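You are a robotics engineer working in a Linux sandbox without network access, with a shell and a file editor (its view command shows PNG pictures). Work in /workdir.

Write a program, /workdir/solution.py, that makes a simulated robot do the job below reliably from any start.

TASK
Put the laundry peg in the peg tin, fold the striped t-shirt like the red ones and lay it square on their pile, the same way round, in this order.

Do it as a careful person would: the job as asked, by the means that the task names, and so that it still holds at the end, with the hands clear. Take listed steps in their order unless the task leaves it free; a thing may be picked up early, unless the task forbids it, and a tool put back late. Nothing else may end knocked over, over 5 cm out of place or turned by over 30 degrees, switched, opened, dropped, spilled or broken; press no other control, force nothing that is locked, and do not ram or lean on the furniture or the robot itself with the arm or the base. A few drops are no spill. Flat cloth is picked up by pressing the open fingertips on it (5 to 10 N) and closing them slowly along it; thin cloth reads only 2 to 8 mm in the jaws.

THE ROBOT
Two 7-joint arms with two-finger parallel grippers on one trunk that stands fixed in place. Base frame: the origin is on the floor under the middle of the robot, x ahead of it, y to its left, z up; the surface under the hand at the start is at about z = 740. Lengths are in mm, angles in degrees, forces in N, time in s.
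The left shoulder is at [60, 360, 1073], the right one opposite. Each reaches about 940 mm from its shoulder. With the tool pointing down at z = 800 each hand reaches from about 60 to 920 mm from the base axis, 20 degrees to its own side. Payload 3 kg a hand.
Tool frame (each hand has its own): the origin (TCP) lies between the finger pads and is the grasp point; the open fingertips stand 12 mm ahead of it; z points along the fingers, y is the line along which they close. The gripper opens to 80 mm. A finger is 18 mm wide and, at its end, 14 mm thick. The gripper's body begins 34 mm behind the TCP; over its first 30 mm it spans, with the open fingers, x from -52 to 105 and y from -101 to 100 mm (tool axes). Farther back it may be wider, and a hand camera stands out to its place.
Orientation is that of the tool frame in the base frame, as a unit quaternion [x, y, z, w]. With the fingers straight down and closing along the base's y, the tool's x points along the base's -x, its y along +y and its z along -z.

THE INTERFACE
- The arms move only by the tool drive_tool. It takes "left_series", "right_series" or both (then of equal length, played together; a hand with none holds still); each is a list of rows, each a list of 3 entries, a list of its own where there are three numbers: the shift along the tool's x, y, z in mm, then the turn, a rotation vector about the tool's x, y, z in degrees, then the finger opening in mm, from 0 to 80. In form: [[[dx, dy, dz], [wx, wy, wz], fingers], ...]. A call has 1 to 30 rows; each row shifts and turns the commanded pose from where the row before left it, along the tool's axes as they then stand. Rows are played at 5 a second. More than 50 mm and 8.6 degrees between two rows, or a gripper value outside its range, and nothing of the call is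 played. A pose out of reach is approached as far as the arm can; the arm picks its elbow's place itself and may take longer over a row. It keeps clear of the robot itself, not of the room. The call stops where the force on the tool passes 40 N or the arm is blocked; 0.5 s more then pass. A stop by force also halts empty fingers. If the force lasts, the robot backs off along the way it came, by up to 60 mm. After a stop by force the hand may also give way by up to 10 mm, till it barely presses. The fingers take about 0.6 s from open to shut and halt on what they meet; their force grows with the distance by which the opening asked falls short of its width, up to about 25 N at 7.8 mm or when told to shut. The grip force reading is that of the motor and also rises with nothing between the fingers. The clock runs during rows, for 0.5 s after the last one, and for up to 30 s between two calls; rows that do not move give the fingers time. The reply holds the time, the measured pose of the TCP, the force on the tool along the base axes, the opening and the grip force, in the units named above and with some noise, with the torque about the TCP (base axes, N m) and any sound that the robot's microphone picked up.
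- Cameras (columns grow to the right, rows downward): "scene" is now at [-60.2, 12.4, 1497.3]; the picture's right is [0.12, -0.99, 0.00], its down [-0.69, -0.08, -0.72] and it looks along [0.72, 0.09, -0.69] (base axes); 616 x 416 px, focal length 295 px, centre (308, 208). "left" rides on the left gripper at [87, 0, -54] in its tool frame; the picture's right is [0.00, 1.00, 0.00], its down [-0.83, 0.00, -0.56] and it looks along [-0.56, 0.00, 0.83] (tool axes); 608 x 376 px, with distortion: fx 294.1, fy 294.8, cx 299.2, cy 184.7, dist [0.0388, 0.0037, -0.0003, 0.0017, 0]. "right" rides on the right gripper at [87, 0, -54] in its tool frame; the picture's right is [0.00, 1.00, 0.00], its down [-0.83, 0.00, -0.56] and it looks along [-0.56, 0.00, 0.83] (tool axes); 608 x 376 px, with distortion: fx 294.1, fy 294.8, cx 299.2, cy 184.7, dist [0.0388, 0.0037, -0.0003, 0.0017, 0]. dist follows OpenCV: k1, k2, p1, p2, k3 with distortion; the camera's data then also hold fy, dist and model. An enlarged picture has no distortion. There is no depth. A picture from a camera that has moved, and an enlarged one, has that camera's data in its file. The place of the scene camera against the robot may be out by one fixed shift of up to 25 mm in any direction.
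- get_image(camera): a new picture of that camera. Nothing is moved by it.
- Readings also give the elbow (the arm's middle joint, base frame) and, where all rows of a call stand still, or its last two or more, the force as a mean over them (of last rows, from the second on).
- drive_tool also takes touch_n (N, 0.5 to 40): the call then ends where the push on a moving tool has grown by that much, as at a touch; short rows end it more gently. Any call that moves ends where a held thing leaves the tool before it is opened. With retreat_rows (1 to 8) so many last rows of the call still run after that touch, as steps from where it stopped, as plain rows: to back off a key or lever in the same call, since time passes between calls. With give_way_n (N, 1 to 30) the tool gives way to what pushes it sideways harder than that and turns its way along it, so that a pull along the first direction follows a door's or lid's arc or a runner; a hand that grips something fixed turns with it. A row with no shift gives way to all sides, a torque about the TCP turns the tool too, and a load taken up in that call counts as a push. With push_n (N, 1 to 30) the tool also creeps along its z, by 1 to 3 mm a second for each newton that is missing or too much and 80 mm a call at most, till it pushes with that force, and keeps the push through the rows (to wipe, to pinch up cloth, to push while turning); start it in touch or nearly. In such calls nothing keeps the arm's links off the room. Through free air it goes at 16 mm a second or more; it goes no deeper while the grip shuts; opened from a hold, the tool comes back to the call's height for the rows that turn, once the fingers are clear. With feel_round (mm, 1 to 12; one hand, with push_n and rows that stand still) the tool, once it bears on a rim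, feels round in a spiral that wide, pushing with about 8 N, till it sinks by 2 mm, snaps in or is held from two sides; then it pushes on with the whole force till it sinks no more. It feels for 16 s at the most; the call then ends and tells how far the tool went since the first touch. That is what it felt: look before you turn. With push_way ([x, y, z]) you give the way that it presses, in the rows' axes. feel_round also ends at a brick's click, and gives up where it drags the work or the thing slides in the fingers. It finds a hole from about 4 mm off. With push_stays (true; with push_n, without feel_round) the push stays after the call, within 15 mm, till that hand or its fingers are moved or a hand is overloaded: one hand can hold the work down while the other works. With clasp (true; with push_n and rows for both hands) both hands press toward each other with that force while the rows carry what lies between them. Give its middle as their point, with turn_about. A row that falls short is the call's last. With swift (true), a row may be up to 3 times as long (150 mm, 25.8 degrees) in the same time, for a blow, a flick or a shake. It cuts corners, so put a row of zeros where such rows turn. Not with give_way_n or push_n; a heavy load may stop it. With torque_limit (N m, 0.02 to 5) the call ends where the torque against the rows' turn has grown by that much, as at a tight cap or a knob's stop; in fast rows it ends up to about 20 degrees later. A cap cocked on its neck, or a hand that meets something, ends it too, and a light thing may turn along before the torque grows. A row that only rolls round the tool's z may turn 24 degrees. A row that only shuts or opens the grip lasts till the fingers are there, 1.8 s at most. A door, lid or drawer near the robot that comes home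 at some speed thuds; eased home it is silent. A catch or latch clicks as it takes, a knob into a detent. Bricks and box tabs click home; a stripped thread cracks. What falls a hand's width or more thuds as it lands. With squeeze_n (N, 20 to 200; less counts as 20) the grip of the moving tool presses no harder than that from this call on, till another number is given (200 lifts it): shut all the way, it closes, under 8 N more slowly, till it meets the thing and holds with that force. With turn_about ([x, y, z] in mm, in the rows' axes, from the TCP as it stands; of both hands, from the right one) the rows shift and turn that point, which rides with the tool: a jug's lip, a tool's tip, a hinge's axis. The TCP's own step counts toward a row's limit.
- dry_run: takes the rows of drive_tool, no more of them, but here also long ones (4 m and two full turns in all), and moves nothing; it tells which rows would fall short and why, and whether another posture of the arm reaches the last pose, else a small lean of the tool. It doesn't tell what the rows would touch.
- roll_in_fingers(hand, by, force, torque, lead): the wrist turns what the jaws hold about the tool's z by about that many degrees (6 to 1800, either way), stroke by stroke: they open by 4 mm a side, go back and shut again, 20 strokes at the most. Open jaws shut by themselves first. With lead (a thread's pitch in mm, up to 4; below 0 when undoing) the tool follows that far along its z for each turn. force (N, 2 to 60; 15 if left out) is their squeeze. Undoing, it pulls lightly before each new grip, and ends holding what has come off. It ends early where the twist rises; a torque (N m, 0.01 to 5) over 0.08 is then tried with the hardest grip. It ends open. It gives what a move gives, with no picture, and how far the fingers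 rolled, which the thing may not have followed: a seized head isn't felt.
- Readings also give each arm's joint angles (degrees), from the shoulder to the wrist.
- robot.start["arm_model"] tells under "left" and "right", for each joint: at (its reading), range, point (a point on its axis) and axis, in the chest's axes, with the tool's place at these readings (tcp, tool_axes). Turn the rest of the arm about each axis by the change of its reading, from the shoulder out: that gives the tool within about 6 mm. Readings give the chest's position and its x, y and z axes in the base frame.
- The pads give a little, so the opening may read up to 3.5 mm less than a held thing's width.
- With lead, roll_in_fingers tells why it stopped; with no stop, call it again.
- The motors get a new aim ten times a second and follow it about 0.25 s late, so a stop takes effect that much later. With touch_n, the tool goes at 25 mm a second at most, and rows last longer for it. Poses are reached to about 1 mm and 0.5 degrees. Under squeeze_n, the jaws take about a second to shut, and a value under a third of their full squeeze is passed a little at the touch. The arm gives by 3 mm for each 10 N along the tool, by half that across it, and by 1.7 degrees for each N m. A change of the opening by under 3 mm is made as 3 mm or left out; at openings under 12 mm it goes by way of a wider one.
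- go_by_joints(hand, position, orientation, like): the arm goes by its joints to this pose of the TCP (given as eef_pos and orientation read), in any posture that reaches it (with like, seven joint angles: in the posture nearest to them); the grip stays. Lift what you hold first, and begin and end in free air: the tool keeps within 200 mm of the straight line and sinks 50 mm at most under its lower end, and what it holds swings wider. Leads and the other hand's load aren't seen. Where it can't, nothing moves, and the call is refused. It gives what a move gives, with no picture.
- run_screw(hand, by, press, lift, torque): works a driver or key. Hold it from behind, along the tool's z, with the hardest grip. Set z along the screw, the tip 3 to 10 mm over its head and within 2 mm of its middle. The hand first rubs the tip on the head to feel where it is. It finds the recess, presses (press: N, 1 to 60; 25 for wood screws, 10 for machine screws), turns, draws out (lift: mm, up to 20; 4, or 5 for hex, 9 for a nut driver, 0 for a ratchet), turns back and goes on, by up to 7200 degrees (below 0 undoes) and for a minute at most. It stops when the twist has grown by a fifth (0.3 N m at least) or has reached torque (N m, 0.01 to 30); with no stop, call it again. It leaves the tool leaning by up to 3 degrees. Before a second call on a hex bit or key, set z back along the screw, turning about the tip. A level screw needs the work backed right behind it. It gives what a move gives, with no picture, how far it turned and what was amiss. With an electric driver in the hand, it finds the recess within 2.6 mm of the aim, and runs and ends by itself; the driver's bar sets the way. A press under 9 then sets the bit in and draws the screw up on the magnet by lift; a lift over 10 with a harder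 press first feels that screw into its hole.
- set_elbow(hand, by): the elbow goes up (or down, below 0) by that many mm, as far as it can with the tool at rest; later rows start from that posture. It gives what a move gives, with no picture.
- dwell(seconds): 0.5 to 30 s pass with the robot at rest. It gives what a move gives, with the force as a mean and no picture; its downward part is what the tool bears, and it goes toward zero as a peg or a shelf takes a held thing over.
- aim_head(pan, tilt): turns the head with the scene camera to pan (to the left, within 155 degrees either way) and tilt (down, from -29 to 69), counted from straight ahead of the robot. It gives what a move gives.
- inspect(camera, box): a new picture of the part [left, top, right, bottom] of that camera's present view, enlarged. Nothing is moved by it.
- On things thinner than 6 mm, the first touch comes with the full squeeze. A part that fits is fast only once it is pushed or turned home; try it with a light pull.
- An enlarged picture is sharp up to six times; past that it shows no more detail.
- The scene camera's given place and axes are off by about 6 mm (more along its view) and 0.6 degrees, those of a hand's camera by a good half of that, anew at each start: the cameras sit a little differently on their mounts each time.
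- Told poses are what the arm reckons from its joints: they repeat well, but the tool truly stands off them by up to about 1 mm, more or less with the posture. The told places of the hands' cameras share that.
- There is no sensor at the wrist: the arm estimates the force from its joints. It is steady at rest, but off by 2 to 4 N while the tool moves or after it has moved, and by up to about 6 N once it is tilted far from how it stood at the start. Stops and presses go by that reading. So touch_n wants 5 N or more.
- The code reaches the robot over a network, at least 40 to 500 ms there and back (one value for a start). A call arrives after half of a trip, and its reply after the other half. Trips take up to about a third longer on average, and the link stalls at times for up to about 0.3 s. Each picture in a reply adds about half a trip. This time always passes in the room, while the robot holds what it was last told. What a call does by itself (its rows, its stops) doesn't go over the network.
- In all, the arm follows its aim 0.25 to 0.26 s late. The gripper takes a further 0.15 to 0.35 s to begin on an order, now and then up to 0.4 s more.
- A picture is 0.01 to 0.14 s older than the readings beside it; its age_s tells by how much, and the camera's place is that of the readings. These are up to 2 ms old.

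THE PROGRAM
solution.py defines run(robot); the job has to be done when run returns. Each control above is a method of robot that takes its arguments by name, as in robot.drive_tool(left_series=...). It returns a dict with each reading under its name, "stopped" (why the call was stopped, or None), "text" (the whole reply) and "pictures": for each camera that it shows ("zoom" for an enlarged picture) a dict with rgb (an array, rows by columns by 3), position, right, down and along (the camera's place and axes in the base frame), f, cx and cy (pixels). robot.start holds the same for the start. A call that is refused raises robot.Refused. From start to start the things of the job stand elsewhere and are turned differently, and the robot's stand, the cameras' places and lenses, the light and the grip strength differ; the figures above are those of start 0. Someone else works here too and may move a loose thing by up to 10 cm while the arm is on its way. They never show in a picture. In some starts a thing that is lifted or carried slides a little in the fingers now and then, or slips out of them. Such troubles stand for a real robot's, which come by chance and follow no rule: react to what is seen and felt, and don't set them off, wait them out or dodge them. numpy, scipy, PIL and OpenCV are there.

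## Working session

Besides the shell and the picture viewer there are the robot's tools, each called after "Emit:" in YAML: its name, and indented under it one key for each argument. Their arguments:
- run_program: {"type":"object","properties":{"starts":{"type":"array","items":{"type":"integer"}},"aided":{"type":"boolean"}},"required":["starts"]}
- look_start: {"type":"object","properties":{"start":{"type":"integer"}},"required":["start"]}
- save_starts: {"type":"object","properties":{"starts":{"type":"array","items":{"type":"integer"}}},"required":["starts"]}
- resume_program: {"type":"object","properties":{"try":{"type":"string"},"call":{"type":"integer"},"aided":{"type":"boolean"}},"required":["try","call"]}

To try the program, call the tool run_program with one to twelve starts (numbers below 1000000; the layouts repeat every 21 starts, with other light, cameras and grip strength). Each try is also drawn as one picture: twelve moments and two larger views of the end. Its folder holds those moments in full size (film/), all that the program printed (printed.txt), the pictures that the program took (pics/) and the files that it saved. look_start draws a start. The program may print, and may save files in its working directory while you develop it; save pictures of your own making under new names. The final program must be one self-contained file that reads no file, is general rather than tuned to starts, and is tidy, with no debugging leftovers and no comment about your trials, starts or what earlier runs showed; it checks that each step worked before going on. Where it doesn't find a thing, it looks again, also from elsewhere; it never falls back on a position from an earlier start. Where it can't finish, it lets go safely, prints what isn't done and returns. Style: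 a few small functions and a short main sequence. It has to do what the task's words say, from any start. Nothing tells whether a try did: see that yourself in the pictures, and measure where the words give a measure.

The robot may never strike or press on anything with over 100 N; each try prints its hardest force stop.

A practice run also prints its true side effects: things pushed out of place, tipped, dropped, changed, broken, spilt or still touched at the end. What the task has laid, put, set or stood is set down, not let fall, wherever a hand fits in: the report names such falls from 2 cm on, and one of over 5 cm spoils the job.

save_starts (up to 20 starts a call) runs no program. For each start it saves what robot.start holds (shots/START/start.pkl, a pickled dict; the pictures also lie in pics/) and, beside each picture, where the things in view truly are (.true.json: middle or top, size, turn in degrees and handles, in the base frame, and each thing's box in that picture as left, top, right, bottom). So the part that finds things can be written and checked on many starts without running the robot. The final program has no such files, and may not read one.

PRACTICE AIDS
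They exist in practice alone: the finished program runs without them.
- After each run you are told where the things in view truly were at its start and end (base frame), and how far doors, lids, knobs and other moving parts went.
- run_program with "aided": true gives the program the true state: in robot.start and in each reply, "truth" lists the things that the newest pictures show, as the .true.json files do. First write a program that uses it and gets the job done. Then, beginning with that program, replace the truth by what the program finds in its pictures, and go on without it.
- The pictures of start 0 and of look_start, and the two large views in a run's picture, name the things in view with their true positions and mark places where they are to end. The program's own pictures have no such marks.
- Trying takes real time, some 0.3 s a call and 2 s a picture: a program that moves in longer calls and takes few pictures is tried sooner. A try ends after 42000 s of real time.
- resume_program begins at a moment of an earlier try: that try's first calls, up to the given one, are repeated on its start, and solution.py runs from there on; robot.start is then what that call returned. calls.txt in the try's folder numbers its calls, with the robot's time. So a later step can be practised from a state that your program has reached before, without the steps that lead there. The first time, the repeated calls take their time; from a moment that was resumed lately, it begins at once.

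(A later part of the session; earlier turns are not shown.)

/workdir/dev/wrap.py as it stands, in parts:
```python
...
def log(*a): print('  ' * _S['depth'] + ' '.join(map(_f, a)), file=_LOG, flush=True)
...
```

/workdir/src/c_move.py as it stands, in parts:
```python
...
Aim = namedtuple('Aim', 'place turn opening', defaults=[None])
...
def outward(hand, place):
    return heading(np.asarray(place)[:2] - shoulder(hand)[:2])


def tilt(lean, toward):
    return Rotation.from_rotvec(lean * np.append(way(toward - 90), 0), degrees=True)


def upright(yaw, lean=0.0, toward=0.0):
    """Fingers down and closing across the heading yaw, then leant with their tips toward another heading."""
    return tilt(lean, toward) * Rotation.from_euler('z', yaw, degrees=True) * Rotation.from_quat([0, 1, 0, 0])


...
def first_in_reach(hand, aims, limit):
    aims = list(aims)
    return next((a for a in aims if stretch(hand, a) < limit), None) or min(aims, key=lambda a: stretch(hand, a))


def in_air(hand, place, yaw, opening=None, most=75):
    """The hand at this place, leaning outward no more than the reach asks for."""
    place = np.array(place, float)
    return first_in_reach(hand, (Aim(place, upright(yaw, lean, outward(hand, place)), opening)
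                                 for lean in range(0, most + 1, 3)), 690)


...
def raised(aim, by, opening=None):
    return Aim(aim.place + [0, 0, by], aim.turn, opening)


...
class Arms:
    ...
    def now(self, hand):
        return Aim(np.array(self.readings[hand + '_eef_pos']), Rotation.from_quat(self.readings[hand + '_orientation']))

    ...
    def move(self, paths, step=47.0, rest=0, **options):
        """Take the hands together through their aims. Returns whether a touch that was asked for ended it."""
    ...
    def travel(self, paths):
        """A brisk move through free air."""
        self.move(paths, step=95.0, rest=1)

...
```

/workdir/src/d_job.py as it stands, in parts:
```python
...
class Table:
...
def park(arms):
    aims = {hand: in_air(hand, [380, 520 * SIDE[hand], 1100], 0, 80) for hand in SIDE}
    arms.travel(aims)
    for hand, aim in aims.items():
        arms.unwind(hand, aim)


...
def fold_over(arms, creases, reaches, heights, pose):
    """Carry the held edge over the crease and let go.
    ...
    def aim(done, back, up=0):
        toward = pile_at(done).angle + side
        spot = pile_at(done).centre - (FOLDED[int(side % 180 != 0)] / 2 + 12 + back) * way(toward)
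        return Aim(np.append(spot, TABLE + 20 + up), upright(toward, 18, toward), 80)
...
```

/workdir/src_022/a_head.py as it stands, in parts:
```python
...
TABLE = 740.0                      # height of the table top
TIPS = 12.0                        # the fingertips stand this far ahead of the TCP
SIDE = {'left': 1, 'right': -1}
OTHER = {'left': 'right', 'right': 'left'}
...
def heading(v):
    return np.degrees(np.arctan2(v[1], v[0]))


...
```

```bash
cd /workdir; sed -n 420,660p src/d_job.py; cat dev/x.py; cat dev/build.sh; cat dev/wrap.py
```

```text
            guess = lay_across(arms, table, hang, exact)
            view = look_down(arms, table)
            mask = view.shirt()
            points = view.points(mask)
            lies = {part: corner_lie(points, guess, part) for part in CORNERS}
            flat = flatness(view, mask, lies)
            if flat < 0.22:
                continue
            lie, crooked = near_crease(points, guess)
            parts = pinch_far_side(arms, table, points, lies)
            if exact and hang.front and flat > 0.55 and crooked < 16 and lies_true(lie, lies):
                grips = {hand: (abs(lie.own(arms.now(hand).place[:2])[0]), 1.025 * GRIPS[part][1] - 4) for hand, part in parts.items()}
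                fold_side(arms, lie, grips, lie.far)
                return lie.angle
        except Slip:
            free_empty_hands(arms)


def pinch_right_end(arms, table, points, box, far, inset, height):
    """Take both corners of the folded shirt's right end, this far in. Returns where each hand then is."""
    lie, spots = Lie(box.centre, 90 + wrap(box.angle - 90, 180)), {}
    u, v = lie.own(points).T
    middle = np.percentile(u[v < 70 - box.length / 2], [2, 98]).mean()
    for hand, across in ((far, APART / 2), (OTHER[far], -APART / 2)):
        end = v[np.abs(u - middle - 0.9 * across) < 14].min(initial=25 - box.length / 2)
        spots[hand] = lie.place([middle + across, end + inset])
    opening = inset + 15
    aims = side_by_side(far, {hand: np.append(spot - opening / 2 * lie.axes[1], TABLE + TIPS) for hand, spot in spots.items()})
    park(arms)
    arms.travel({hand: raised(aim._replace(place=aim.place + [0, 130 * SIDE[hand], 0]), 130) for hand, aim in aims.items()})
    arms.pinch(aims, opening, table.height_under(aims, height), dict.fromkeys(SIDE, lie.axes[1]))
    return spots


def fold_in_half(arms, table, angle):
    """Fold the right half of the strip onto the left one. Returns whether the collar half is then on top."""
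    view = look_down(arms, table, 480, TABLE + 8)
    points = view.points(view.shirt())
    strip = outline_of(points, angle)
    if strip.length < 385 or abs(strip.width - FOLDED[1]) > 30:
        raise Trouble('the sides are not folded neatly')
    collar_on_top, leftward = way(angle)[1] < 0, way(90 + wrap(strip.angle - 90, 180))
    spots = pinch_right_end(arms, table, points, strip, 'right', 30, 13)
    crease = strip.centre + (strip.length / 2 - (FOLDED[0] + 2 if collar_on_top else FOLDED[0] - 16)) * way(strip.angle)
    reaches = {hand: (crease - spot) @ leftward * leftward for hand, spot in spots.items()}
    fold_over(arms, {hand: spots[hand] + reaches[hand] for hand in SIDE}, reaches, dict.fromkeys(SIDE, 22),
              lambda places, down: side_by_side('right', places))
    return collar_on_top


# ---------------------------------------------------------------- stacking

def look_at_pile(arms, table, level):
    return look_at(arms, 'right', table.pile.centre, 400, level, half=(260, 280), others={'left': aside(table, 'left')})


def find_pile(arms, table, covered=False):
    """See where the pile stands now; its angle is the heading of its collar end. Where it first stood is its home."""
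    for _ in range(2):
        view = look_at_pile(arms, table, TABLE + (44 if covered else 34))
        box = find_box(view, view.footprint(view.red | (covered and view.cloth), 24), *FOLDED)
        if box:
            collar = table.pile.angle + wrap(box.angle - table.pile.angle, 90) if table.home else collar_heading(view, box)
            shortfall = 0 if covered else (FOLDED[0] - box.length) / 2 + 2
            table.pile = Box(box.centre + shortfall * way(wrap(collar, 180)), *FOLDED, collar)
            table.home = table.home or table.pile
            return table.pile
        park(arms)
        view = survey(arms)
        box = find_box(view, view.red | (covered and view.cloth & view.top), *FOLDED)
        table.pile = table.pile._replace(centre=(box or table.pile).centre)
    raise Trouble('the pile is not in view')


def slide(arms, start, end, top, force):
    """Press the right hand's open fingertips on what is this high at most, and draw it from one aim to the other."""
    arms.travel({'right': [raised(start, top + z, 80) for z in (100, 30, 4)]})
    for _ in range(5):
        arms.move({'right': [arms.now('right')] * 5}, push_n=min(force, 9))
        if arms.readings['right_contact_force'][2] > min(force, 9) / 2:
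            break
    arms.move({'right': [arms.now('right')] * 3}, push_n=force)
    arms.move({'right': raised(end, arms.now('right').place[2] - end.place[2])}, step=force - 2, push_n=force)
    rise(arms, ['right'])


def draw_pile(arms, table, spot):
    for _ in range(3):
        pile, yaw = table.pile, wrap(table.pile.angle, 180)
        slide(arms, on_table('right', pile.centre, yaw), on_table('right', spot, 10), PILE_TOP - TABLE, 16)
        table.pile = pile._replace(centre=spot, angle=pile.angle + 10 - yaw)
        if np.linalg.norm(find_pile(arms, table).centre - spot) < 35:
            return
    raise Trouble('the pile does not follow the hand')


def make_room(arms, table):
    """Draw the pile aside if it stands where the shirt is to be folded."""
    find_pile(arms, table)
    low, high = table.room()
    middle = min(high - 20, 0)
    if low > middle + 10:
        x, y = table.home.centre
        draw_pile(arms, table, np.array([x, min(y, middle - 380)]))
    table.middle = table.free_middle()


def push_pile(arms, pile, side, distance, turn):
    """Push the pile along an arc with both fingertips at its foot; side is the push's heading against the pile's."""
    def pile_at(done):
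        angle = turn * done / distance
        return pile._replace(centre=pile.centre + done * way(pile.angle + side + angle / 2), angle=pile.angle + angle)

    def aim(done, back, up=0):
        toward = pile_at(done).angle + side
        spot = pile_at(done).centre - (FOLDED[int(side % 180 != 0)] / 2 + 12 + back) * way(toward)
        return Aim(np.append(spot, TABLE + 20 + up), upright(toward, 18, toward), 80)
    arms.travel({'right': [Aim(aim(0, 30, 150).place, upright(45)), aim(0, 30, 120), aim(0, 30, 50)]})
    if not arms.move({'right': aim(0, 28)}, touch_n=12):
        arms.move({'right': [aim(0, 5), aim(distance, 0)]}, step=12, touch_n=15)
    done = min(np.linspace(0, distance, 60), key=lambda d: np.linalg.norm(aim(d, 0).place[:2] - arms.now('right').place[:2]))
    arms.travel({'right': [aim(done, 30, 10), aim(done, 35, 120), Aim(aim(done, 35, 150).place, upright(45))]})
    return pile_at(done)


def push_pile_home(arms, table, covered):
    """Push the pile back to its place: once from its side and once from its end, which share the turn."""
    for _ in range(3):
        pile, home = table.pile, table.home
        turn, share = wrap(home.angle - pile.angle), 0.5
        if np.linalg.norm(home.centre - pile.centre) < 30 and abs(turn) < 18:
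            return
        for _ in range(6):
            ways = way(pile.angle + np.array([share * turn / 2 - 90, (1 + share) * turn / 2]))
            across, ahead = np.linalg.solve(ways, home.centre - pile.centre)
            share = abs(across) / (abs(across) + abs(ahead) + 1)
        for side, distance, part in ((-90, across, share), (0, ahead, 1 - share)):
            if abs(distance) > 12:
                table.pile = push_pile(arms, table.pile, side + 180 * (distance < 0), abs(distance), part * turn)
        find_pile(arms, table, covered)
    raise Trouble('the pile is not back in its place')


def carry_to_pile(arms, table, points, collar_on_top):
    """Lift the folded shirt by its crease, turn its collar half the pile's way and draw it down onto the pile."""
    packet, pile = outline_of(points, 90), table.pile
    far, inset = 'right' if collar_on_top == (abs(wrap(pile.angle)) < 90) else 'left', 26
    spots = pinch_right_end(arms, table, points, packet, far, inset, 19)
    start, axis = (spots['left'] + spots['right']) / 2, heading(spots[far] - spots[OTHER[far]])
    end = pile.centre + (inset - 4 - packet.length / 2) * way(pile.angle)
    across, hang = wrap(pile.angle, 180) + 90 * SIDE[far], packet.length - inset

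    def aims(middle, axis, z):
        return side_by_side(far, {hand: np.append(middle + half * way(axis), z + TIPS)
                                  for hand, half in ((far, APART / 2), (OTHER[far], -APART / 2))})

    def over(run, up, lean=0, opening=None):
        return {hand: Aim(aim.place, tilt(lean, pile.angle) * aim.turn, opening)
                for hand, aim in aims(end + run * way(pile.angle), across, PILE_TOP + up).items()}
    top, turn = end + (hang + 25) * way(pile.angle), wrap(across - axis)
    arms.carry(in_turn(aims(start + [0, 30], axis, TABLE + 100), aims(start + [0, 30], axis + 0.25 * turn, TABLE + 195),
                       aims(0.75 * start + 0.25 * top, axis + 0.55 * turn, PILE_TOP + hang + 25),
                       over(hang + 25, hang + 22)), step=30, rest=3)
    arms.carry(in_turn(over(hang - 8, hang - 25), over(hang / 2, hang / 2 - 8), over(35, 36, 12), over(0, 18, 20)), step=28)
    gap = 20 + max(map(arms.width, SIDE))
    arms.move(in_turn(*[over(-9, 16, 20, gap)] * 3, over(-24, 60, 20), over(-30, 130)), step=35)
    arms.travel({hand: Aim(arms.now(hand).place + [0, 130 * SIDE[hand], 60], arms.now(hand).turn) for hand in SIDE})
    park(arms)


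def lay_on_pile(arms, table, collar_on_top):
    view = look_down(arms, table, 400, TABLE + 16)
    packet = outline_of(view.points(view.shirt()), 90)
    if abs(packet.length - FOLDED[0]) > 35 or abs(packet.width - FOLDED[1]) > 35:
        raise Trouble('the shirt is not folded neatly')
    find_pile(arms, table)
    draw_pile(arms, table, np.array([min(table.edge + 122, 650), min(-240, packet.centre[1] - packet.length / 2 - 175)]))
    view = look_at(arms, 'left', packet.centre, 400, TABLE + 22, others={'right': aside(table, 'right')})
    carry_to_pile(arms, table, view.points(view.shirt()), collar_on_top)


def packet_on_pile(arms, table):
    view = look_at_pile(arms, table, PILE_TOP + 14)
    return outline_of(view.points(view.footprint(view.shirt(), 12)), table.pile.angle)


def square_up(arms, table):
    """Slide the folded shirt under the fingertips till its edges are over the pile's. Returns whether they are."""
    pile, packet = table.pile, packet_on_pile(arms, table)
    for _ in range(2):
        shift, turn = pile.centre - packet.centre, np.clip(wrap(pile.angle - packet.angle), -8, 8)
        if overhang(packet, pile) < 15 or not 7 < np.linalg.norm(shift) + abs(turn) < 70:
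            break
        spot, yaw = packet.centre + 20 * unit(shift), wrap(pile.angle, 180)
        slide(arms, on_table('right', spot, yaw), on_table('right', spot + shift, yaw + turn), 74, 7)
        packet = packet_on_pile(arms, table)
    return overhang(packet, pile) < 27


def covers_pile(arms, table):
    view = look_at_pile(arms, table, PILE_TOP)
    own = Lie(table.pile.centre, table.pile.angle).own(view.points(morph(view.cloth, cv2.MORPH_OPEN, view.size(10))))
    return np.all(np.abs(own) < np.add(FOLDED[::-1], 60) / 2, axis=1).sum() * view.res ** 2 > 600


def fold_and_stack(arms, table):
    done = False
    while not done and not arms.late():
        try:
            if table.home and covers_pile(arms, table):
                move_shirt(arms, table, table.middle + 80)
            make_room(arms, table)
            lay_on_pile(arms, table, fold_in_half(arms, table, fold_sides(arms, table)))
            done = square_up(arms, table)
        except Trouble as trouble:
            print('shirt:', trouble)
            let_go(arms, table)
    if table.home:
        push_pile_home(arms, table, done or covers_pile(arms, table))
    if not done:
        raise Trouble('the shirt does not lie neatly folded on the pile')


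def run(robot):
    arms = Arms(robot)
    try:
        table = Table(arms)
        put_peg_in_tin(arms, table)
        fold_and_stack(arms, table)
    except Trouble as trouble:
        print('Not done:', trouble)
    park(arms)

import os, time
_N = int(os.getcwd().split('start')[-1].split('_')[0]) if 'start' in os.getcwd() else 0
REAL = 8400
def snap(arms, corners, name):
    cv2.imwrite(f"v{_S['n']:02d}z_{name}{_S['calls']}.png", arms.scene(corners)['rgb'][..., ::-1])
_carry = Arms.carry
def _peeking(self, paths, **options):
    r = _carry(self, paths, **options)
    if _S.get('where') in ('carry_to_pile', 'fold_in_half'):
        p = self.now('right').place
        snap(self, [p + [0, y, z] for y in (-180, 330) for z in (-300, 60)], 'peek')
    return r
Arms.carry = _peeking
_fold_in_half = fold_in_half
def fold_in_half(*a):
    global REAL
    REAL = max(REAL, min(11000, time.time() - _T0 + 3600))
    return _fold_in_half(*a)
def reds():
    return [(np.round(t['centre'][:2]).astype(int).tolist(), int(wrap(t['yaw'] + 90, 180))) for t in _S['truth'] or [] if t['name'].startswith('folded')]
_look_at_pile = look_at_pile
def look_at_pile(*a):
    r = _look_at_pile(*a); log('reds', str(reds())); return r
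_fold_and_stack = fold_and_stack
def fold_and_stack(arms, table):
    _fold_and_stack(arms, table)
    print('JOB DONE at', _S['t'], np.round(np.hstack(table.home)), reds())
    packet = packet_on_pile(arms, table)
    yaw = wrap(table.pile.angle, 180)
    for kind in ('drag', 'push')[::1 if _N % 2 else -1]:
        shift = 15 * way(yaw + 90) * (1 if kind == 'drag' else -1)
        log('EXPERIMENT', kind, shift)
        if kind == 'drag':
            spot = packet.centre + 20 * unit(shift) - 30 * way(yaw)
            slide(arms, on_table('right', spot, yaw), on_table('right', spot + shift, yaw), 74, 7)
        else:
            def aim(back, up=0):
                return Aim(np.append(packet.centre - (packet.width / 2 + 9 + back) * unit(shift), PILE_TOP + 17 + up), upright(heading(shift)), 80)
            arms.travel({'right': [aim(25, 120), aim(25, 20)]})
            arms.move({'right': [aim(25), aim(-20), aim(15)]}, touch_n=12)
            arms.travel({'right': aim(15, 120)})
        packet = packet_on_pile(arms, table)
#!/bin/bash
# usage: build.sh [final | extra.py]
cd /workdir
if [ "$1" = final ]; then cat src/[a-z]_*.py > solution.py; else cat src/[a-z]_*.py dev/names.py $1 dev/wrap.py > solution.py; fi
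python3 -m py_compile solution.py


# ================= development logging =================
import os, time, pickle, functools, traceback
_LOG = open('log.txt', 'w'); _T0 = time.time(); _S = {'n': 0, 'calls': 0, 't': 0.0, 'truth': None, 'depth': 0}
START = int(os.getcwd().split('start')[-1].split('_')[0]) if 'start' in os.getcwd() else 0
class TimeUp(BaseException): pass
def _f(x):
    if isinstance(x, (Arms, Table, View)): return '.'
    if isinstance(x, Hang): return f'Hang(span {x.span:.0f} mis {x.misfit:.2f} {x.ends.round().astype(int).tolist()} depth {x.depth:.0f} front {x.front})'
    if isinstance(x, Lie): return f'Lie({_f(x.origin)},{x.angle:.1f})'
    if isinstance(x, Aim): return f'Aim({_f(x.place)})'
    if isinstance(x, np.ndarray): return str(np.round(x.astype(float), 1).tolist()) if x.size < 9 else '[..]'
    if isinstance(x, (float, np.floating)): return f'{x:.2f}'
    if isinstance(x, (tuple, list)): return '(' + ','.join(map(_f, x)) + ')'
    if isinstance(x, dict): return '{' + ','.join(f'{k[0]}:{_f(v)}' for k, v in x.items()) + '}'
    return str(x)
def log(*a): print('  ' * _S['depth'] + ' '.join(map(_f, a)), file=_LOG, flush=True)
_call = Arms.call
def _logged_call(self, control, **kw):
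    if _S['t'] > globals().get('LIMIT', 1e9) or time.time() - _T0 > globals().get('REAL', 1e9): raise TimeUp()
    r = _call(self, control, **kw); _S['calls'] += 1; _S['t'] = r.get('time_s', _S['t'])
    if control in ('get_image', 'inspect'):
        _S['truth'] = r.get('truth'); _S['pic'] = next(iter(r['pictures'].values()))
        for t in r.get('truth') or []:
            if t['name'].startswith('striped'): log('  truth', t['centre'], t.get('own_corners'), 'neck', t.get('neck'), 'open', t.get('lies_open'), 'top', t.get('top_z'), {k + ' ': v for k, v in t.items() if k not in ('name', 'centre', 'own_corners', 'neck', 'lies_open', 'top_z', 'box')})
    else:
        hs = [h for h in SIDE if h + '_series' in kw]
        log(f"#{_S['calls']} t{r['time_s']} r{time.time() - _T0:.0f}", *[k for k in kw if 'series' not in k], *[f"{h[0].upper()}{np.round(r[h + '_eef_pos']).astype(int).tolist()} F{np.round(r[h + '_contact_force']).astype(int).tolist()} w{r[h + '_width']} g{r[h + '_grasp_force']:.0f} q{np.round(r[h + '_joint angles']).astype(int).tolist()}".replace(', ', ',') for h in hs], r['stopped'] or '')
    return r
Arms.call = _logged_call
_move = Arms.move
def _checked_move(self, paths, *a, **k):
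    r = _move(self, paths, *a, **k)
    for h, p in paths.items():
        p = p if isinstance(p, Aim) else p[-1]; n = self.now(h)
        d, t = np.linalg.norm(p.place - n.place), np.degrees((p.turn.inv() * n.turn).magnitude())
        if not r and 'push_n' not in k and (d > 8 or t > 5): log('SHORT', h, round(d), round(t), p.place)
    return r
Arms.move = _checked_move
_vinit = View.__init__
def _logged_view(self, picture, *a, **k):
    _S['n'] += 1; self.n = _S['n']; name = f"v{_S['n']:02d}_{_S.get('where', '')}"; self.name = name
    pickle.dump((picture, a, k, _S['truth']), open(name + '.pkl', 'wb')); log('  view', name)
    _vinit(self, picture, *a, **k)
    cv2.imwrite(name + '.png', self.rgb[::-1, ::-1, ::-1])
View.__init__ = _logged_view
def _traced(name, where=True):
    fn = globals()[name]
    @functools.wraps(fn)
    def g(*a, **k):
        old = _S.get('where', '')
        if where: log('>', name, *a); _S['where'] = name; _S['depth'] += 1
        try: r = fn(*a, **k)
        except Trouble as e: log('! ', name, e); raise
        finally:
            if where: _S['depth'] -= 1; _S['where'] = old
        if r is not None: log('<', name, r)
        return r
    globals()[name] = g
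for _n in TRACE_STEPS.split():
    if _n in globals(): _traced(_n)
for _n in TRACE_VALUES.split():
    if _n in globals(): _traced(_n, False)
_run = run
def run(robot):
    try: (globals().get('dev_run') or _run)(robot)
    except TimeUp: log('TIME UP'); print('TIME UP')
    except Exception: log(traceback.format_exc()); print(traceback.format_exc()[-600:])
    print('sim time', _S['t'])
```

```bash
cd /workdir; ls dev runs | head -80; cat dev/names.py; grep -n "fold_in_half" -A40 runs/022*55*/log.txt 2>/dev/null | head -90; ls runs | tail -15
```

```text
dev:
base.py
build.sh
e1.py
e10.py
e11.py
e2.py
e3.py
e4.py
e5.py
e6.py
e7.py
e8.py
e9.py
fake.py
grips.py
kin.py
lays.py
mont.py
names.py
short.py
story.py
t_cmp.py
t_col.py
t_fit.py
t_hang.py
t_hang2.py
t_kin.py
t_lay.py
t_mask.py
t_origami.py
t_peg.py
t_pile.py
t_pile2.py
t_pin.py
t_rb.py
t_scene.py
t_sl.py
t_spot.py
t_sq.py
wrap.py
x.py

runs:
003_start6
004_start0
005_start12
005_start16
005_start18
005_start5
005_start6
005_start8
006_start0
006_start1
006_start10
006_start11
006_start13
006_start14
006_start16
006_start2
006_start3
006_start4
006_start7
006_start9
008_start0
008_start1
008_start13
008_start15
008_start3
009_start0
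009_start1
009_start15
009_start2
009_start3
010_start0
010_start1
010_start10
010_start13
010_start15
010_start2

TRACE_STEPS = '''put_peg_in_tin pick_peg set_peg_down peg_in_tin bring_peg_to_tin move_shirt pinch_corner take_far_corner hang_taut regrip lay_across fold_side pinch_far_side fold_sides fold_in_half find_pile lay_on_pile let_go pinch_right_end draw_pile make_room slide square_up packet_on_pile push_pile push_pile_home carry_to_pile lies_square covers_pile'''
TRACE_VALUES = '''find_peg free_spot find_box find_edge flatness outline_of next_grip sleeve_hand near_crease overhang lies_true collar_heading'''
287:> fold_in_half . . -88.26
288-  #151 t319.9 r4599 swift L[631,15,1153] F[1,-2,0] w80.0 g0 q[14,29,24,67,-6,94,35] R[470,-434,1020] F[1,-2,1] w80.0 g0 q[38,-28,-47,146,-24,56,-36] 
289-    truth (621.00,-8.00,748.00) ((603.00,227.00,745.00),(664.00,206.00,757.00),(647.00,-133.00,763.00),(590.00,-124.00,756.00)) neck (614.00,-203.00,742.00) open 0.50 top 775.00 {c:((663.00,-222.00,742.00),(721.00,214.00,747.00),(559.00,231.00,743.00),(526.00,-182.00,747.00))}
290:    view v30_fold_in_half
291-  < outline_of ([627.1, 10.0],428.76,180.09,-95.65)
292-  > pinch_right_end . [..] ([627.1, 10.0],428.76,180.09,-95.65) right 30 13
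293-    #153 t322.7 r4609 swift L[380,519,1097] F[1,-1,0] w80.0 g0 q[-18,-36,-8,148,-5,67,-22] R[380,-520,1100] F[0,-1,1] w80.0 g0 q[15,-44,-35,147,-25,73,-4] 
294-    #154 t324.8 r4616 hand position orientation like 
295-    #155 t327.3 r4622 swift L[532,-55,882] F[0,-1,-1] w80.0 g0 q[24,25,16,124,-22,14,17] R[680,-343,880] F[1,-2,1] w80.0 g0 q[-12,38,15,92,-5,72,15] 
296-    #156 t329.0 r4639 swift L[533,-184,765] F[0,-1,0] w44.8 g0 q[42,51,6,97,-27,14,30] R[681,-212,766] F[2,0,2] w45.0 g0 q[-2,52,17,86,-7,62,26] 
297-    #157 t331.9 r4721 push_n L[539,-166,757] F[1,-3,6] w2.3 g21 q[40,50,6,99,-28,11,29] R[680,-189,756] F[0,-4,6] w2.3 g21 q[0,54,17,84,-7,62,27] 
298-  < pinch_right_end {r:[682.8, -189.3],l:[534.8, -161.8]}
299-  #158 t336.6 r4850 L[571,195,802] F[2,0,-2] w2.1 g21 q[3,28,6,138,-41,-8,18] R[718,186,813] F[-2,0,-1] w2.3 g21 q[18,75,38,57,-57,32,66] 
300-  SHORT right 43 10 [722.3, 210.0, 778.0]
301-  SHORT left 30 3 [571.8, 212.0, 778.0]
302-    truth (639.00,121.00,758.00) ((606.00,224.00,746.00),(666.00,201.00,753.00),(722.00,88.00,755.00),(567.00,112.00,752.00)) neck (656.00,183.00,790.00) open 0.24 top 808.00 {c:((708.00,21.00,761.00),(727.00,208.00,753.00),(561.00,229.00,753.00),(539.00,40.00,763.00))}
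303-  #160 t338.6 r4920 L[572,212,774] F[-1,-2,1] w19.2 g0 q[2,32,5,136,-41,-8,17] R[722,207,778] F[0,-3,0] w19.2 g0 q[22,83,34,48,-61,21,69] 
304-  SHORT right 103 5 [725.7, 243.9, 874.0]
305-  SHORT left 105 9 [575.1, 245.9, 874.0]
306:< fold_in_half True
307-> lay_on_pile . . True
308-  #161 t341.6 r5004 swift L[643,14,1070] F[1,-1,1] w80.0 g0 q[6,35,34,72,-12,87,38] R[470,-436,1019] F[1,1,0] w79.4 g0 q[-118,50,114,143,-48,70,-19] 
309-    truth (637.00,125.00,755.00) ((605.00,225.00,744.00),(662.00,202.00,752.00),(723.00,91.00,753.00),(566.00,114.00,752.00)) neck (649.00,250.00,742.00) open 0.27 top 782.00 {c:((710.00,25.00,750.00),(712.00,239.00,766.00),(568.00,241.00,774.00),(539.00,41.00,761.00))}
310-    view v31_lay_on_pile
311-  < outline_of ([643.0, 142.0],228.51,189.74,87.56)
312-  > draw_pile_near . . [646.6, -240.0]
313-    > find_pile . .
314-      #163 t344.4 r5013 swift L[469,465,1018] F[0,-1,0] w80.0 g0 q[-30,-18,16,146,6,52,-64] R[775,-328,1079] F[2,-1,0] w79.4 g0 q[-29,50,58,61,-39,93,19] 
315-        truth (637.00,125.00,755.00) ((605.00,225.00,744.00),(662.00,202.00,752.00),(723.00,91.00,753.00),(566.00,114.00,752.00)) neck (649.00,250.00,742.00) open 0.27 top 782.00 {c:((710.00,25.00,750.00),(712.00,239.00,766.00),(568.00,241.00,774.00),(539.00,41.00,761.00))}
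316-        view v32_find_pile
317-      < find_box ([818.0, -330.8],219.28,179.91,18.03)
318-      < collar_heading 18.03
319-    < find_pile ([824.5, -328.7],229.00,189.00,18.03)
320-    #165 t346.6 r5021 swift R[824,-327,797] F[1,-1,1] w79.4 g0 q[-25,73,49,62,-52,66,4] 
321-    #166 t348.3 r5030 push_n R[824,-327,790] F[0,0,6] w79.4 g0 q[-25,74,49,61,-52,65,4] 
322-    #167 t349.6 r5039 push_n R[824,-328,788] F[-5,-1,15] w79.4 g0 q[-25,74,49,61,-52,65,4] 
323-    #168 t353.3 r5065 push_n R[650,-240,787] F[8,-5,16] w79.0 g0 q[-36,51,49,111,-55,45,35] 
324-    #169 t354.8 r5073 R[647,-240,890] F[0,-1,1] w79.4 g0 q[-43,41,59,114,-45,52,30] 
325-    SHORT right 8 0 [650.3, -240.4, 897.4]
326-    > find_pile . .
327-      #170 t356.1 r5078 swift L[470,464,1020] F[0,-1,0] w80.0 g0 q[-30,-19,16,146,6,52,-64] R[635,-240,1070] F[2,-1,2] w79.4 g0 q[-48,32,72,98,-25,83,30] 
328-        truth (637.00,125.00,755.00) ((605.00,225.00,744.00),(662.00,202.00,752.00),(723.00,91.00,753.00),(566.00,114.00,752.00)) neck (649.00,250.00,742.00) open 0.27 top 782.00 {c:((710.00,25.00,750.00),(712.00,239.00,766.00),(568.00,241.00,774.00),(539.00,41.00,761.00))}
329-        view v33_find_pile
330-      < find_box ([641.5, -242.4],217.30,177.65,9.93)
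331-    < find_pile ([649.2, -241.1],229.00,189.00,9.93)
332-  #172 t358.6 r5085 swift L[632,142,1070] F[-1,-2,0] w80.0 g0 q[-11,22,37,92,-8,81,26] R[470,-436,1021] F[1,0,0] w79.4 g0 q[-118,50,114,143,-48,71,-18] 
333-    truth (637.00,125.00,755.00) ((605.00,225.00,744.00),(662.00,202.00,752.00),(723.00,91.00,753.00),(566.00,114.00,752.00)) neck (649.00,250.00,742.00) open 0.27 top 782.00 {c:((710.00,25.00,750.00),(712.00,239.00,766.00),(568.00,241.00,774.00),(539.00,41.00,761.00))}
334-    view v34_lay_on_pile
335-  < outline_of ([643.4, 140.3],224.21,191.03,87.56)
336-  > carry_to_pile . [..] ([643.4, 140.3],224.21,191.03,87.56) ([649.2, -241.1],229.00,189.00,9.93) True
337-    > pinch_right_end . [..] ([643.4, 140.3],224.21,191.03,87.56) right 26 19
338-      #174 t360.8 r5092 swift L[378,520,1100] F[0,0,0] w80.0 g0 q[-33,-36,6,148,4,68,-30] R[380,-519,1101] F[-1,-2,2] w79.4 g0 q[-145,58,132,145,-40,84,10] 
339-      #175 t365.9 r5104 hand position orientation like 
340-      #176 t368.4 r5111 swift L[565,170,882] F[0,0,-1] w80.0 g0 q[-2,14,22,142,2,5,-17] R[714,-101,880] F[1,-1,1] w79.4 g0 q[4,45,22,82,-15,61,33] 
341-      #177 t370.1 r5130 swift L[564,41,771] F[1,0,1] w41.0 g0 q[30,36,1,127,-8,-3,5] R[714,29,771] F[1,-1,0] w40.5 g0 q[20,69,19,55,-16,64,40] 
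342-      #178 t373.6 r5265 push_n L[570,55,761] F[0,-2,8] w6.7 g20 q[27,38,2,127,-9,-5,3] R[714,48,759] F[1,-3,8] w5.5 g21 q[22,74,18,47,-16,66,40] 
343-    < pinch_right_end {r:[714.6, 49.7],l:[564.9, 60.2]}
344-    #179 t379.2 r5483 L[768,-142,1008] F[0,0,1] w6.1 g21 q[6,67,55,54,-33,47,-74] R[793,-290,1012] F[0,0,1] w4.8 g22 q[-7,41,12,68,12,75,79] 
345-      truth (789.00,-206.00,915.00) ((785.00,-179.00,812.00),(779.00,-234.00,820.00),(794.00,-298.00,901.00),(783.00,-129.00,927.00)) neck (820.00,-210.00,799.00) open 0.10 top 1019.00 {c:((768.00,-296.00,826.00),(845.00,-276.00,831.00),(846.00,-118.00,830.00),(769.00,-120.00,930.00))}
346-    #181 t383.0 r5646 L[548,-183,812] F[0,0,0] w6.1 g21 q[16,53,35,94,-52,27,-34] R[574,-331,812] F[1,1,1] w4.8 g21 q[-35,27,38,138,52,10,23] 
021_start123
021_start124
021_start125
022_start26
022_start29
022_start42
022_start43
022_start44
022_start45
022_start46
022_start49
022_start51
022_start55
022_start57
022_start59
```

```bash
cd /workdir; cat > dev/x2.py <<'EOF'

import os, time
_N = int(os.getcwd().split('start')[-1].split('_')[0]) if 'start' in os.getcwd() else 0
REAL = 900
def sbs(far, places, turned):
    near = OTHER[far]
    axis = heading(places[far] - places[near])
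    leans = {far: [(apart, 0) for apart in range(-20, 0, 2)] + [(0, lean) for lean in range(0, 76, 2)], near: [(20, lean) for lean in np.arange(np.clip((places[near][2] - 830) / 5, 0, 15), 76, 2)]}
    out = {hand: first_in_reach(hand, (Aim(places[hand], tilt(lean, outward(hand, places[hand])) * upright(yaw + (180 if turned and hand == far else 0), apart, yaw)) for apart, lean in leans[hand]), 702)
            for hand, yaw in ((far, axis), (near, axis + 30 * SIDE[far]))}
    return {h: raised(a, UP) for h, a in out.items()}
UP = 85
def dev_run(robot):
    arms = Arms(robot)
    Arms.carry = Arms.move
    k = _N % 12
    turned, x, y = k % 2, (624, 664)[k // 2 % 2], (-60, -25, 10)[k // 4]
    log('VARIANT turned', turned, x, y)
    park(arms)
    spots = {'right': np.array([x + 75., y - 182]), 'left': np.array([x - 75., y - 182])}
    aims = sbs('right', {h: np.append(s - [0, 22], TABLE + TIPS) for h, s in spots.items()}, turned)
    if turned:
        arms.travel({'right': in_air('right', [500, -450, 1050], 80)})
    arms.travel({hand: raised(aim._replace(place=aim.place + [0, 130 * SIDE[hand], 0]), 130) for hand, aim in aims.items()})
    arms.move({hand: [raised(aim, 13 + z, 45) for z in (65, 65, 25, 0)] for hand, aim in aims.items()}, step=95)
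    arms.move({hand: raised(aim, 4, 3) for hand, aim in aims.items()})
    reaches = {hand: np.array([0, 201.]) for hand in SIDE}
    fold_over(arms, {hand: spots[hand] + reaches[hand] for hand in SIDE}, reaches, dict.fromkeys(SIDE, 22), lambda places, down: sbs('right', places, turned))
    for h in SIDE:
        n = arms.now(h); log(h, 'lean', np.degrees(np.arccos(-n.turn.apply([0, 0, 1])[2])))
    arms.travel({'left': in_air('left', [600, 330, 1070], 0, 80), 'right': in_air('right', [470, -435, 1020], 45, 80)})
EOF
dev/build.sh dev/x2.py
```

```text
(no output)
```

Emit:
run_program:
  starts: [0,1,2,3,4,5,6,7,8,9,10,11]
  aided: true

```text
start 0: the program ran to its end; ended at 21 s after 7 calls; force stops 0; side effects: none; picture: runs/023_start0/film.png
truly, at the start (base frame, mm): laundry peg middle [622.0, -131.0, 748.0], turned -34.0 degrees; tin top [740.0, 400.0, 744.0], turned 0.0 degrees; striped t-shirt middle [801.0, 102.0, 762.0], its own corners (two of the hem, then the upper outer ends) [[752.0, 74.0, 743.0], [804.0, 108.0, 742.0], [839.0, 43.0, 741.0], [747.0, 212.0, 742.0]], the middle of its top edge [843.0, 141.0, 742.0], 22% lying open; folded red t-shirt middle [763.0, -341.0, 771.0], turned -64.0 degrees; folded red t-shirt middle [760.0, -341.0, 750.0], turned -67.0 degrees; peg tin middle [740.0, 400.0, 757.0], turned 0.0 degrees
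truly, at the end (base frame, mm): laundry peg middle [622.0, -131.0, 748.0], turned -34.0 degrees; tin top [740.0, 400.0, 744.0], turned 0.0 degrees; striped t-shirt middle [801.0, 102.0, 762.0], its own corners (two of the hem, then the upper outer ends) [[752.0, 74.0, 743.0], [804.0, 108.0, 742.0], [839.0, 43.0, 741.0], [747.0, 212.0, 742.0]], the middle of its top edge [843.0, 141.0, 742.0], 22% lying open; peg tin middle [740.0, 400.0, 757.0], turned 0.0 degrees; folded red t-shirt middle [763.0, -341.0, 771.0], turned -64.0 degrees; folded red t-shirt middle [760.0, -341.0, 750.0], turned -67.0 degrees
sim time 20.9

start 1: the program ran to its end; ended at 21 s after 8 calls; force stops 0; side effects: none; picture: runs/023_start1/film.png
truly, at the start (base frame, mm): laundry peg middle [690.0, -282.0, 748.0], turned -3.0 degrees; tin top [740.0, 250.0, 744.0], turned 0.0 degrees; striped t-shirt middle [721.0, -50.0, 762.0], its own corners (two of the hem, then the upper outer ends) [[670.0, -72.0, 743.0], [725.0, -44.0, 742.0], [752.0, -112.0, 741.0], [679.0, 66.0, 742.0]], the middle of its top edge [767.0, -15.0, 742.0], 22% lying open; peg tin middle [740.0, 250.0, 757.0], turned 0.0 degrees; folded red t-shirt middle [835.0, -435.0, 771.0], turned -78.0 degrees; folded red t-shirt middle [834.0, -426.0, 750.0], turned -80.0 degrees
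truly, at the end (base frame, mm): laundry peg middle [690.0, -282.0, 748.0], turned -3.0 degrees; tin top [740.0, 250.0, 744.0], turned 0.0 degrees; striped t-shirt middle [721.0, -50.0, 762.0], its own corners (two of the hem, then the upper outer ends) [[670.0, -72.0, 743.0], [725.0, -44.0, 742.0], [752.0, -112.0, 741.0], [679.0, 66.0, 742.0]], the middle of its top edge [767.0, -15.0, 742.0], 22% lying open; peg tin middle [740.0, 250.0, 757.0], turned 0.0 degrees; folded red t-shirt middle [835.0, -435.0, 771.0], turned -78.0 degrees; folded red t-shirt middle [834.0, -426.0, 750.0], turned -80.0 degrees
sim time 21.2

start 2: the program ran to its end; ended at 22 s after 7 calls; force stops 0; side effects: none; picture: runs/023_start2/film.png
truly, at the start (base frame, mm): laundry peg middle [671.0, -228.0, 748.0], turned -78.0 degrees; tin top [740.0, 250.0, 744.0], turned 0.0 degrees; striped t-shirt middle [708.0, -57.0, 762.0], its own corners (two of the hem, then the upper outer ends) [[653.0, -63.0, 743.0], [714.0, -53.0, 742.0], [720.0, -126.0, 741.0], [703.0, 66.0, 742.0]], the middle of its top edge [763.0, -39.0, 742.0], 22% lying open; peg tin middle [740.0, 250.0, 757.0], turned 0.0 degrees; folded red t-shirt middle [773.0, -421.0, 771.0], turned -74.0 degrees; folded red t-shirt middle [771.0, -413.0, 750.0], turned -77.0 degrees
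truly, at the end (base frame, mm): laundry peg middle [671.0, -228.0, 748.0], turned -78.0 degrees; tin top [740.0, 250.0, 744.0], turned 0.0 degrees; striped t-shirt middle [708.0, -57.0, 762.0], its own corners (two of the hem, then the upper outer ends) [[653.0, -63.0, 743.0], [714.0, -53.0, 742.0], [720.0, -126.0, 741.0], [703.0, 66.0, 742.0]], the middle of its top edge [763.0, -39.0, 742.0], 22% lying open; peg tin middle [740.0, 250.0, 757.0], turned 0.0 degrees; folded red t-shirt middle [773.0, -421.0, 771.0], turned -74.0 degrees; folded red t-shirt middle [771.0, -413.0, 750.0], turned -77.0 degrees
sim time 21.7

start 3: the program ran to its end; ended at 21 s after 8 calls; force stops 0; side effects: none; picture: runs/023_start3/film.png
truly, at the start (base frame, mm): laundry peg middle [604.0, -82.0, 748.0], turned 130.0 degrees; tin top [740.0, 350.0, 744.0], turned 0.0 degrees; striped t-shirt middle [737.0, 79.0, 762.0], its own corners (two of the hem, then the upper outer ends) [[695.0, 44.0, 743.0], [740.0, 86.0, 742.0], [785.0, 28.0, 741.0], [665.0, 179.0, 742.0]], the middle of its top edge [773.0, 125.0, 742.0], 22% lying open; peg tin middle [740.0, 350.0, 757.0], turned 0.0 degrees
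truly, at the end (base frame, mm): laundry peg middle [604.0, -82.0, 748.0], turned 130.0 degrees; tin top [740.0, 350.0, 744.0], turned 0.0 degrees; striped t-shirt middle [737.0, 79.0, 762.0], its own corners (two of the hem, then the upper outer ends) [[695.0, 44.0, 743.0], [740.0, 86.0, 742.0], [785.0, 28.0, 741.0], [665.0, 179.0, 742.0]], the middle of its top edge [773.0, 125.0, 742.0], 22% lying open; peg tin middle [740.0, 350.0, 757.0], turned 0.0 degrees
sim time 20.6

start 4: the program ran to its end; ended at 18 s after 7 calls; force stops 0; side effects: none; picture: runs/023_start4/film.png
truly, at the start (base frame, mm): laundry peg middle [663.0, -196.0, 748.0], turned -82.0 degrees; tin top [740.0, 350.0, 744.0], turned 0.0 degrees; striped t-shirt middle [689.0, 44.0, 762.0], its own corners (two of the hem, then the upper outer ends) [[636.0, 29.0, 743.0], [694.0, 49.0, 742.0], [711.0, -22.0, 741.0], [664.0, 165.0, 742.0]], the middle of its top edge [740.0, 72.0, 742.0], 22% lying open; folded red t-shirt middle [688.0, -373.0, 771.0], turned -90.0 degrees; folded red t-shirt middle [686.0, -371.0, 750.0], turned -92.0 degrees; peg tin middle [740.0, 350.0, 757.0], turned 0.0 degrees
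truly, at the end (base frame, mm): laundry peg middle [663.0, -196.0, 748.0], turned -82.0 degrees; tin top [740.0, 350.0, 744.0], turned 0.0 degrees; striped t-shirt middle [689.0, 44.0, 762.0], its own corners (two of the hem, then the upper outer ends) [[636.0, 29.0, 743.0], [694.0, 49.0, 742.0], [711.0, -22.0, 741.0], [664.0, 165.0, 742.0]], the middle of its top edge [740.0, 72.0, 742.0], 22% lying open; folded red t-shirt middle [688.0, -373.0, 771.0], turned -90.0 degrees; folded red t-shirt middle [686.0, -371.0, 750.0], turned -92.0 degrees; peg tin middle [740.0, 350.0, 757.0], turned 0.0 degrees
sim time 18.4

start 5: the program ran to its end; ended at 19 s after 8 calls; force stops 0; side effects: none; picture: runs/023_start5/film.png
truly, at the start (base frame, mm): laundry peg middle [833.0, -294.0, 748.0], turned 168.0 degrees; tin top [790.0, 200.0, 744.0], turned 0.0 degrees; striped t-shirt middle [782.0, -70.0, 762.0], its own corners (two of the hem, then the upper outer ends) [[728.0, -84.0, 743.0], [787.0, -65.0, 742.0], [804.0, -136.0, 741.0], [758.0, 51.0, 742.0]], the middle of its top edge [833.0, -43.0, 742.0], 22% lying open; peg tin middle [790.0, 200.0, 757.0], turned 0.0 degrees; folded red t-shirt middle [788.0, -536.0, 771.0], turned -81.0 degrees; folded red t-shirt middle [788.0, -527.0, 750.0], turned -83.0 degrees
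truly, at the end (base frame, mm): laundry peg middle [833.0, -294.0, 748.0], turned 168.0 degrees; tin top [790.0, 200.0, 744.0], turned 0.0 degrees; striped t-shirt middle [782.0, -70.0, 762.0], its own corners (two of the hem, then the upper outer ends) [[728.0, -84.0, 743.0], [787.0, -65.0, 742.0], [804.0, -136.0, 741.0], [758.0, 51.0, 742.0]], the middle of its top edge [833.0, -43.0, 742.0], 22% lying open; peg tin middle [790.0, 200.0, 757.0], turned 0.0 degrees; folded red t-shirt middle [788.0, -536.0, 771.0], turned -81.0 degrees; folded red t-shirt middle [788.0, -527.0, 750.0], turned -83.0 degrees
sim time 19.1

start 6: the program ran to its end; ended at 19 s after 7 calls; force stops 0; side effects: none; picture: runs/023_start6/film.png
truly, at the start (base frame, mm): laundry peg middle [717.0, -52.0, 748.0], turned 0.0 degrees; tin top [790.0, 400.0, 744.0], turned 0.0 degrees; striped t-shirt middle [731.0, 33.0, 763.0], its own corners (two of the hem, then the upper outer ends) [[673.0, 31.0, 742.0], [737.0, 36.0, 742.0], [735.0, -38.0, 751.0], [736.0, 156.0, 741.0]], the middle of its top edge [787.0, 46.0, 742.0], 22% lying open; peg tin middle [790.0, 400.0, 757.0], turned 0.0 degrees; folded red t-shirt middle [754.0, -358.0, 771.0], turned -104.0 degrees; folded red t-shirt middle [752.0, -356.0, 750.0], turned -107.0 degrees
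truly, at the end (base frame, mm): laundry peg middle [717.0, -52.0, 748.0], turned 0.0 degrees; tin top [790.0, 400.0, 744.0], turned 0.0 degrees; striped t-shirt middle [731.0, 33.0, 763.0], its own corners (two of the hem, then the upper outer ends) [[673.0, 31.0, 742.0], [737.0, 36.0, 742.0], [735.0, -38.0, 751.0], [736.0, 156.0, 741.0]], the middle of its top edge [787.0, 46.0, 742.0], 22% lying open; peg tin middle [790.0, 400.0, 757.0], turned 0.0 degrees; folded red t-shirt middle [754.0, -358.0, 771.0], turned -104.0 degrees; folded red t-shirt middle [752.0, -356.0, 750.0], turned -107.0 degrees
sim time 18.6

start 7: the program ran to its end; ended at 20 s after 8 calls; force stops 0; side effects: none; picture: runs/023_start7/film.png
truly, at the start (base frame, mm): laundry peg middle [664.0, -202.0, 748.0], turned -179.0 degrees; tin top [740.0, 350.0, 744.0], turned 0.0 degrees; striped t-shirt middle [735.0, 8.0, 762.0], its own corners (two of the hem, then the upper outer ends) [[693.0, -28.0, 743.0], [737.0, 15.0, 742.0], [784.0, -41.0, 741.0], [659.0, 106.0, 741.0]], the middle of its top edge [768.0, 55.0, 742.0], 22% lying open; peg tin middle [740.0, 350.0, 757.0], turned 0.0 degrees; folded red t-shirt middle [741.0, -358.0, 771.0], turned -84.0 degrees; folded red t-shirt middle [741.0, -352.0, 750.0], turned -87.0 degrees
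truly, at the end (base frame, mm): laundry peg middle [664.0, -202.0, 748.0], turned -179.0 degrees; tin top [740.0, 350.0, 744.0], turned 0.0 degrees; striped t-shirt middle [735.0, 8.0, 762.0], its own corners (two of the hem, then the upper outer ends) [[693.0, -28.0, 743.0], [737.0, 15.0, 742.0], [784.0, -41.0, 741.0], [659.0, 106.0, 741.0]], the middle of its top edge [768.0, 55.0, 742.0], 22% lying open; peg tin middle [740.0, 350.0, 757.0], turned 0.0 degrees; folded red t-shirt middle [741.0, -358.0, 771.0], turned -84.0 degrees; folded red t-shirt middle [741.0, -352.0, 750.0], turned -87.0 degrees
sim time 19.6

start 8: the program ran to its end; ended at 17 s after 7 calls; force stops 0; side effects: none; picture: runs/023_start8/film.png
truly, at the start (base frame, mm): laundry peg middle [830.0, -319.0, 748.0], turned -166.0 degrees; tin top [740.0, 150.0, 744.0], turned 0.0 degrees; striped t-shirt middle [753.0, -155.0, 762.0], its own corners (two of the hem, then the upper outer ends) [[704.0, -183.0, 743.0], [756.0, -149.0, 742.0], [790.0, -214.0, 741.0], [699.0, -44.0, 742.0]], the middle of its top edge [795.0, -117.0, 742.0], 22% lying open; peg tin middle [740.0, 150.0, 757.0], turned 0.0 degrees
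truly, at the end (base frame, mm): laundry peg middle [830.0, -319.0, 748.0], turned -166.0 degrees; tin top [740.0, 150.0, 744.0], turned 0.0 degrees; striped t-shirt middle [753.0, -155.0, 762.0], its own corners (two of the hem, then the upper outer ends) [[704.0, -183.0, 743.0], [756.0, -149.0, 742.0], [790.0, -214.0, 741.0], [699.0, -44.0, 742.0]], the middle of its top edge [795.0, -117.0, 742.0], 22% lying open; peg tin middle [740.0, 150.0, 757.0], turned 0.0 degrees; folded red t-shirt middle [774.0, -601.0, 771.0], turned -56.0 degrees; folded red t-shirt middle [769.0, -603.0, 750.0], turned -59.0 degrees
sim time 16.5

start 9: the program ran to its end; ended at 23 s after 8 calls; force stops 0; side effects: none; picture: runs/023_start9/film.png
truly, at the start (base frame, mm): laundry peg middle [794.0, -301.0, 748.0], turned -29.0 degrees; tin top [740.0, 250.0, 744.0], turned 0.0 degrees; striped t-shirt middle [702.0, -75.0, 762.0], its own corners (two of the hem, then the upper outer ends) [[653.0, -102.0, 743.0], [706.0, -69.0, 742.0], [739.0, -135.0, 741.0], [652.0, 37.0, 742.0]], the middle of its top edge [746.0, -38.0, 742.0], 22% lying open; peg tin middle [740.0, 250.0, 757.0], turned 0.0 degrees
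truly, at the end (base frame, mm): laundry peg middle [794.0, -301.0, 748.0], turned -29.0 degrees; tin top [740.0, 250.0, 744.0], turned 0.0 degrees; striped t-shirt middle [702.0, -75.0, 762.0], its own corners (two of the hem, then the upper outer ends) [[653.0, -102.0, 743.0], [706.0, -69.0, 742.0], [739.0, -135.0, 741.0], [652.0, 37.0, 742.0]], the middle of its top edge [746.0, -38.0, 742.0], 22% lying open; peg tin middle [740.0, 250.0, 757.0], turned 0.0 degrees; folded red t-shirt middle [759.0, -486.0, 771.0], turned -69.0 degrees; folded red t-shirt middle [756.0, -482.0, 750.0], turned -72.0 degrees
sim time 22.9

start 10: the program ran to its end; ended at 18 s after 7 calls; force stops 0; side effects: none; picture: runs/023_start10/film.png
truly, at the start (base frame, mm): laundry peg middle [578.0, -136.0, 748.0], turned 104.0 degrees; tin top [740.0, 300.0, 744.0], turned 0.0 degrees; striped t-shirt middle [762.0, -1.0, 762.0], its own corners (two of the hem, then the upper outer ends) [[725.0, -42.0, 743.0], [763.0, 6.0, 742.0], [817.0, -44.0, 741.0], [675.0, 87.0, 742.0]], the middle of its top edge [790.0, 50.0, 742.0], 22% lying open; peg tin middle [740.0, 300.0, 757.0], turned 0.0 degrees
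truly, at the end (base frame, mm): laundry peg middle [578.0, -136.0, 748.0], turned 104.0 degrees; tin top [740.0, 300.0, 744.0], turned 0.0 degrees; striped t-shirt middle [762.0, -1.0, 762.0], its own corners (two of the hem, then the upper outer ends) [[725.0, -42.0, 743.0], [763.0, 6.0, 742.0], [817.0, -44.0, 741.0], [675.0, 87.0, 742.0]], the middle of its top edge [790.0, 50.0, 742.0], 22% lying open; peg tin middle [740.0, 300.0, 757.0], turned 0.0 degrees; folded red t-shirt middle [842.0, -395.0, 771.0], turned -92.0 degrees
sim time 18.4

start 11: the program ran to its end; ended at 20 s after 8 calls; force stops 0; side effects: none; picture: runs/023_start11/film.png
truly, at the start (base frame, mm): laundry peg middle [726.0, -218.0, 748.0], turned 22.0 degrees; tin top [740.0, 350.0, 744.0], turned 0.0 degrees; striped t-shirt middle [686.0, 9.0, 762.0], its own corners (two of the hem, then the upper outer ends) [[643.0, -27.0, 743.0], [688.0, 16.0, 742.0], [734.0, -41.0, 741.0], [612.0, 108.0, 742.0]], the middle of its top edge [720.0, 56.0, 742.0], 22% lying open; peg tin middle [740.0, 350.0, 757.0], turned 0.0 degrees
truly, at the end (base frame, mm): laundry peg middle [726.0, -218.0, 748.0], turned 22.0 degrees; tin top [740.0, 350.0, 744.0], turned 0.0 degrees; striped t-shirt middle [686.0, 9.0, 762.0], its own corners (two of the hem, then the upper outer ends) [[643.0, -27.0, 743.0], [688.0, 16.0, 742.0], [734.0, -41.0, 741.0], [612.0, 108.0, 742.0]], the middle of its top edge [720.0, 56.0, 742.0], 22% lying open; peg tin middle [740.0, 350.0, 757.0], turned 0.0 degrees; folded red t-shirt middle [759.0, -395.0, 771.0], turned -109.0 degrees; folded red t-shirt middle [757.0, -389.0, 750.0], turned -112.0 degrees
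sim time 20.5
```

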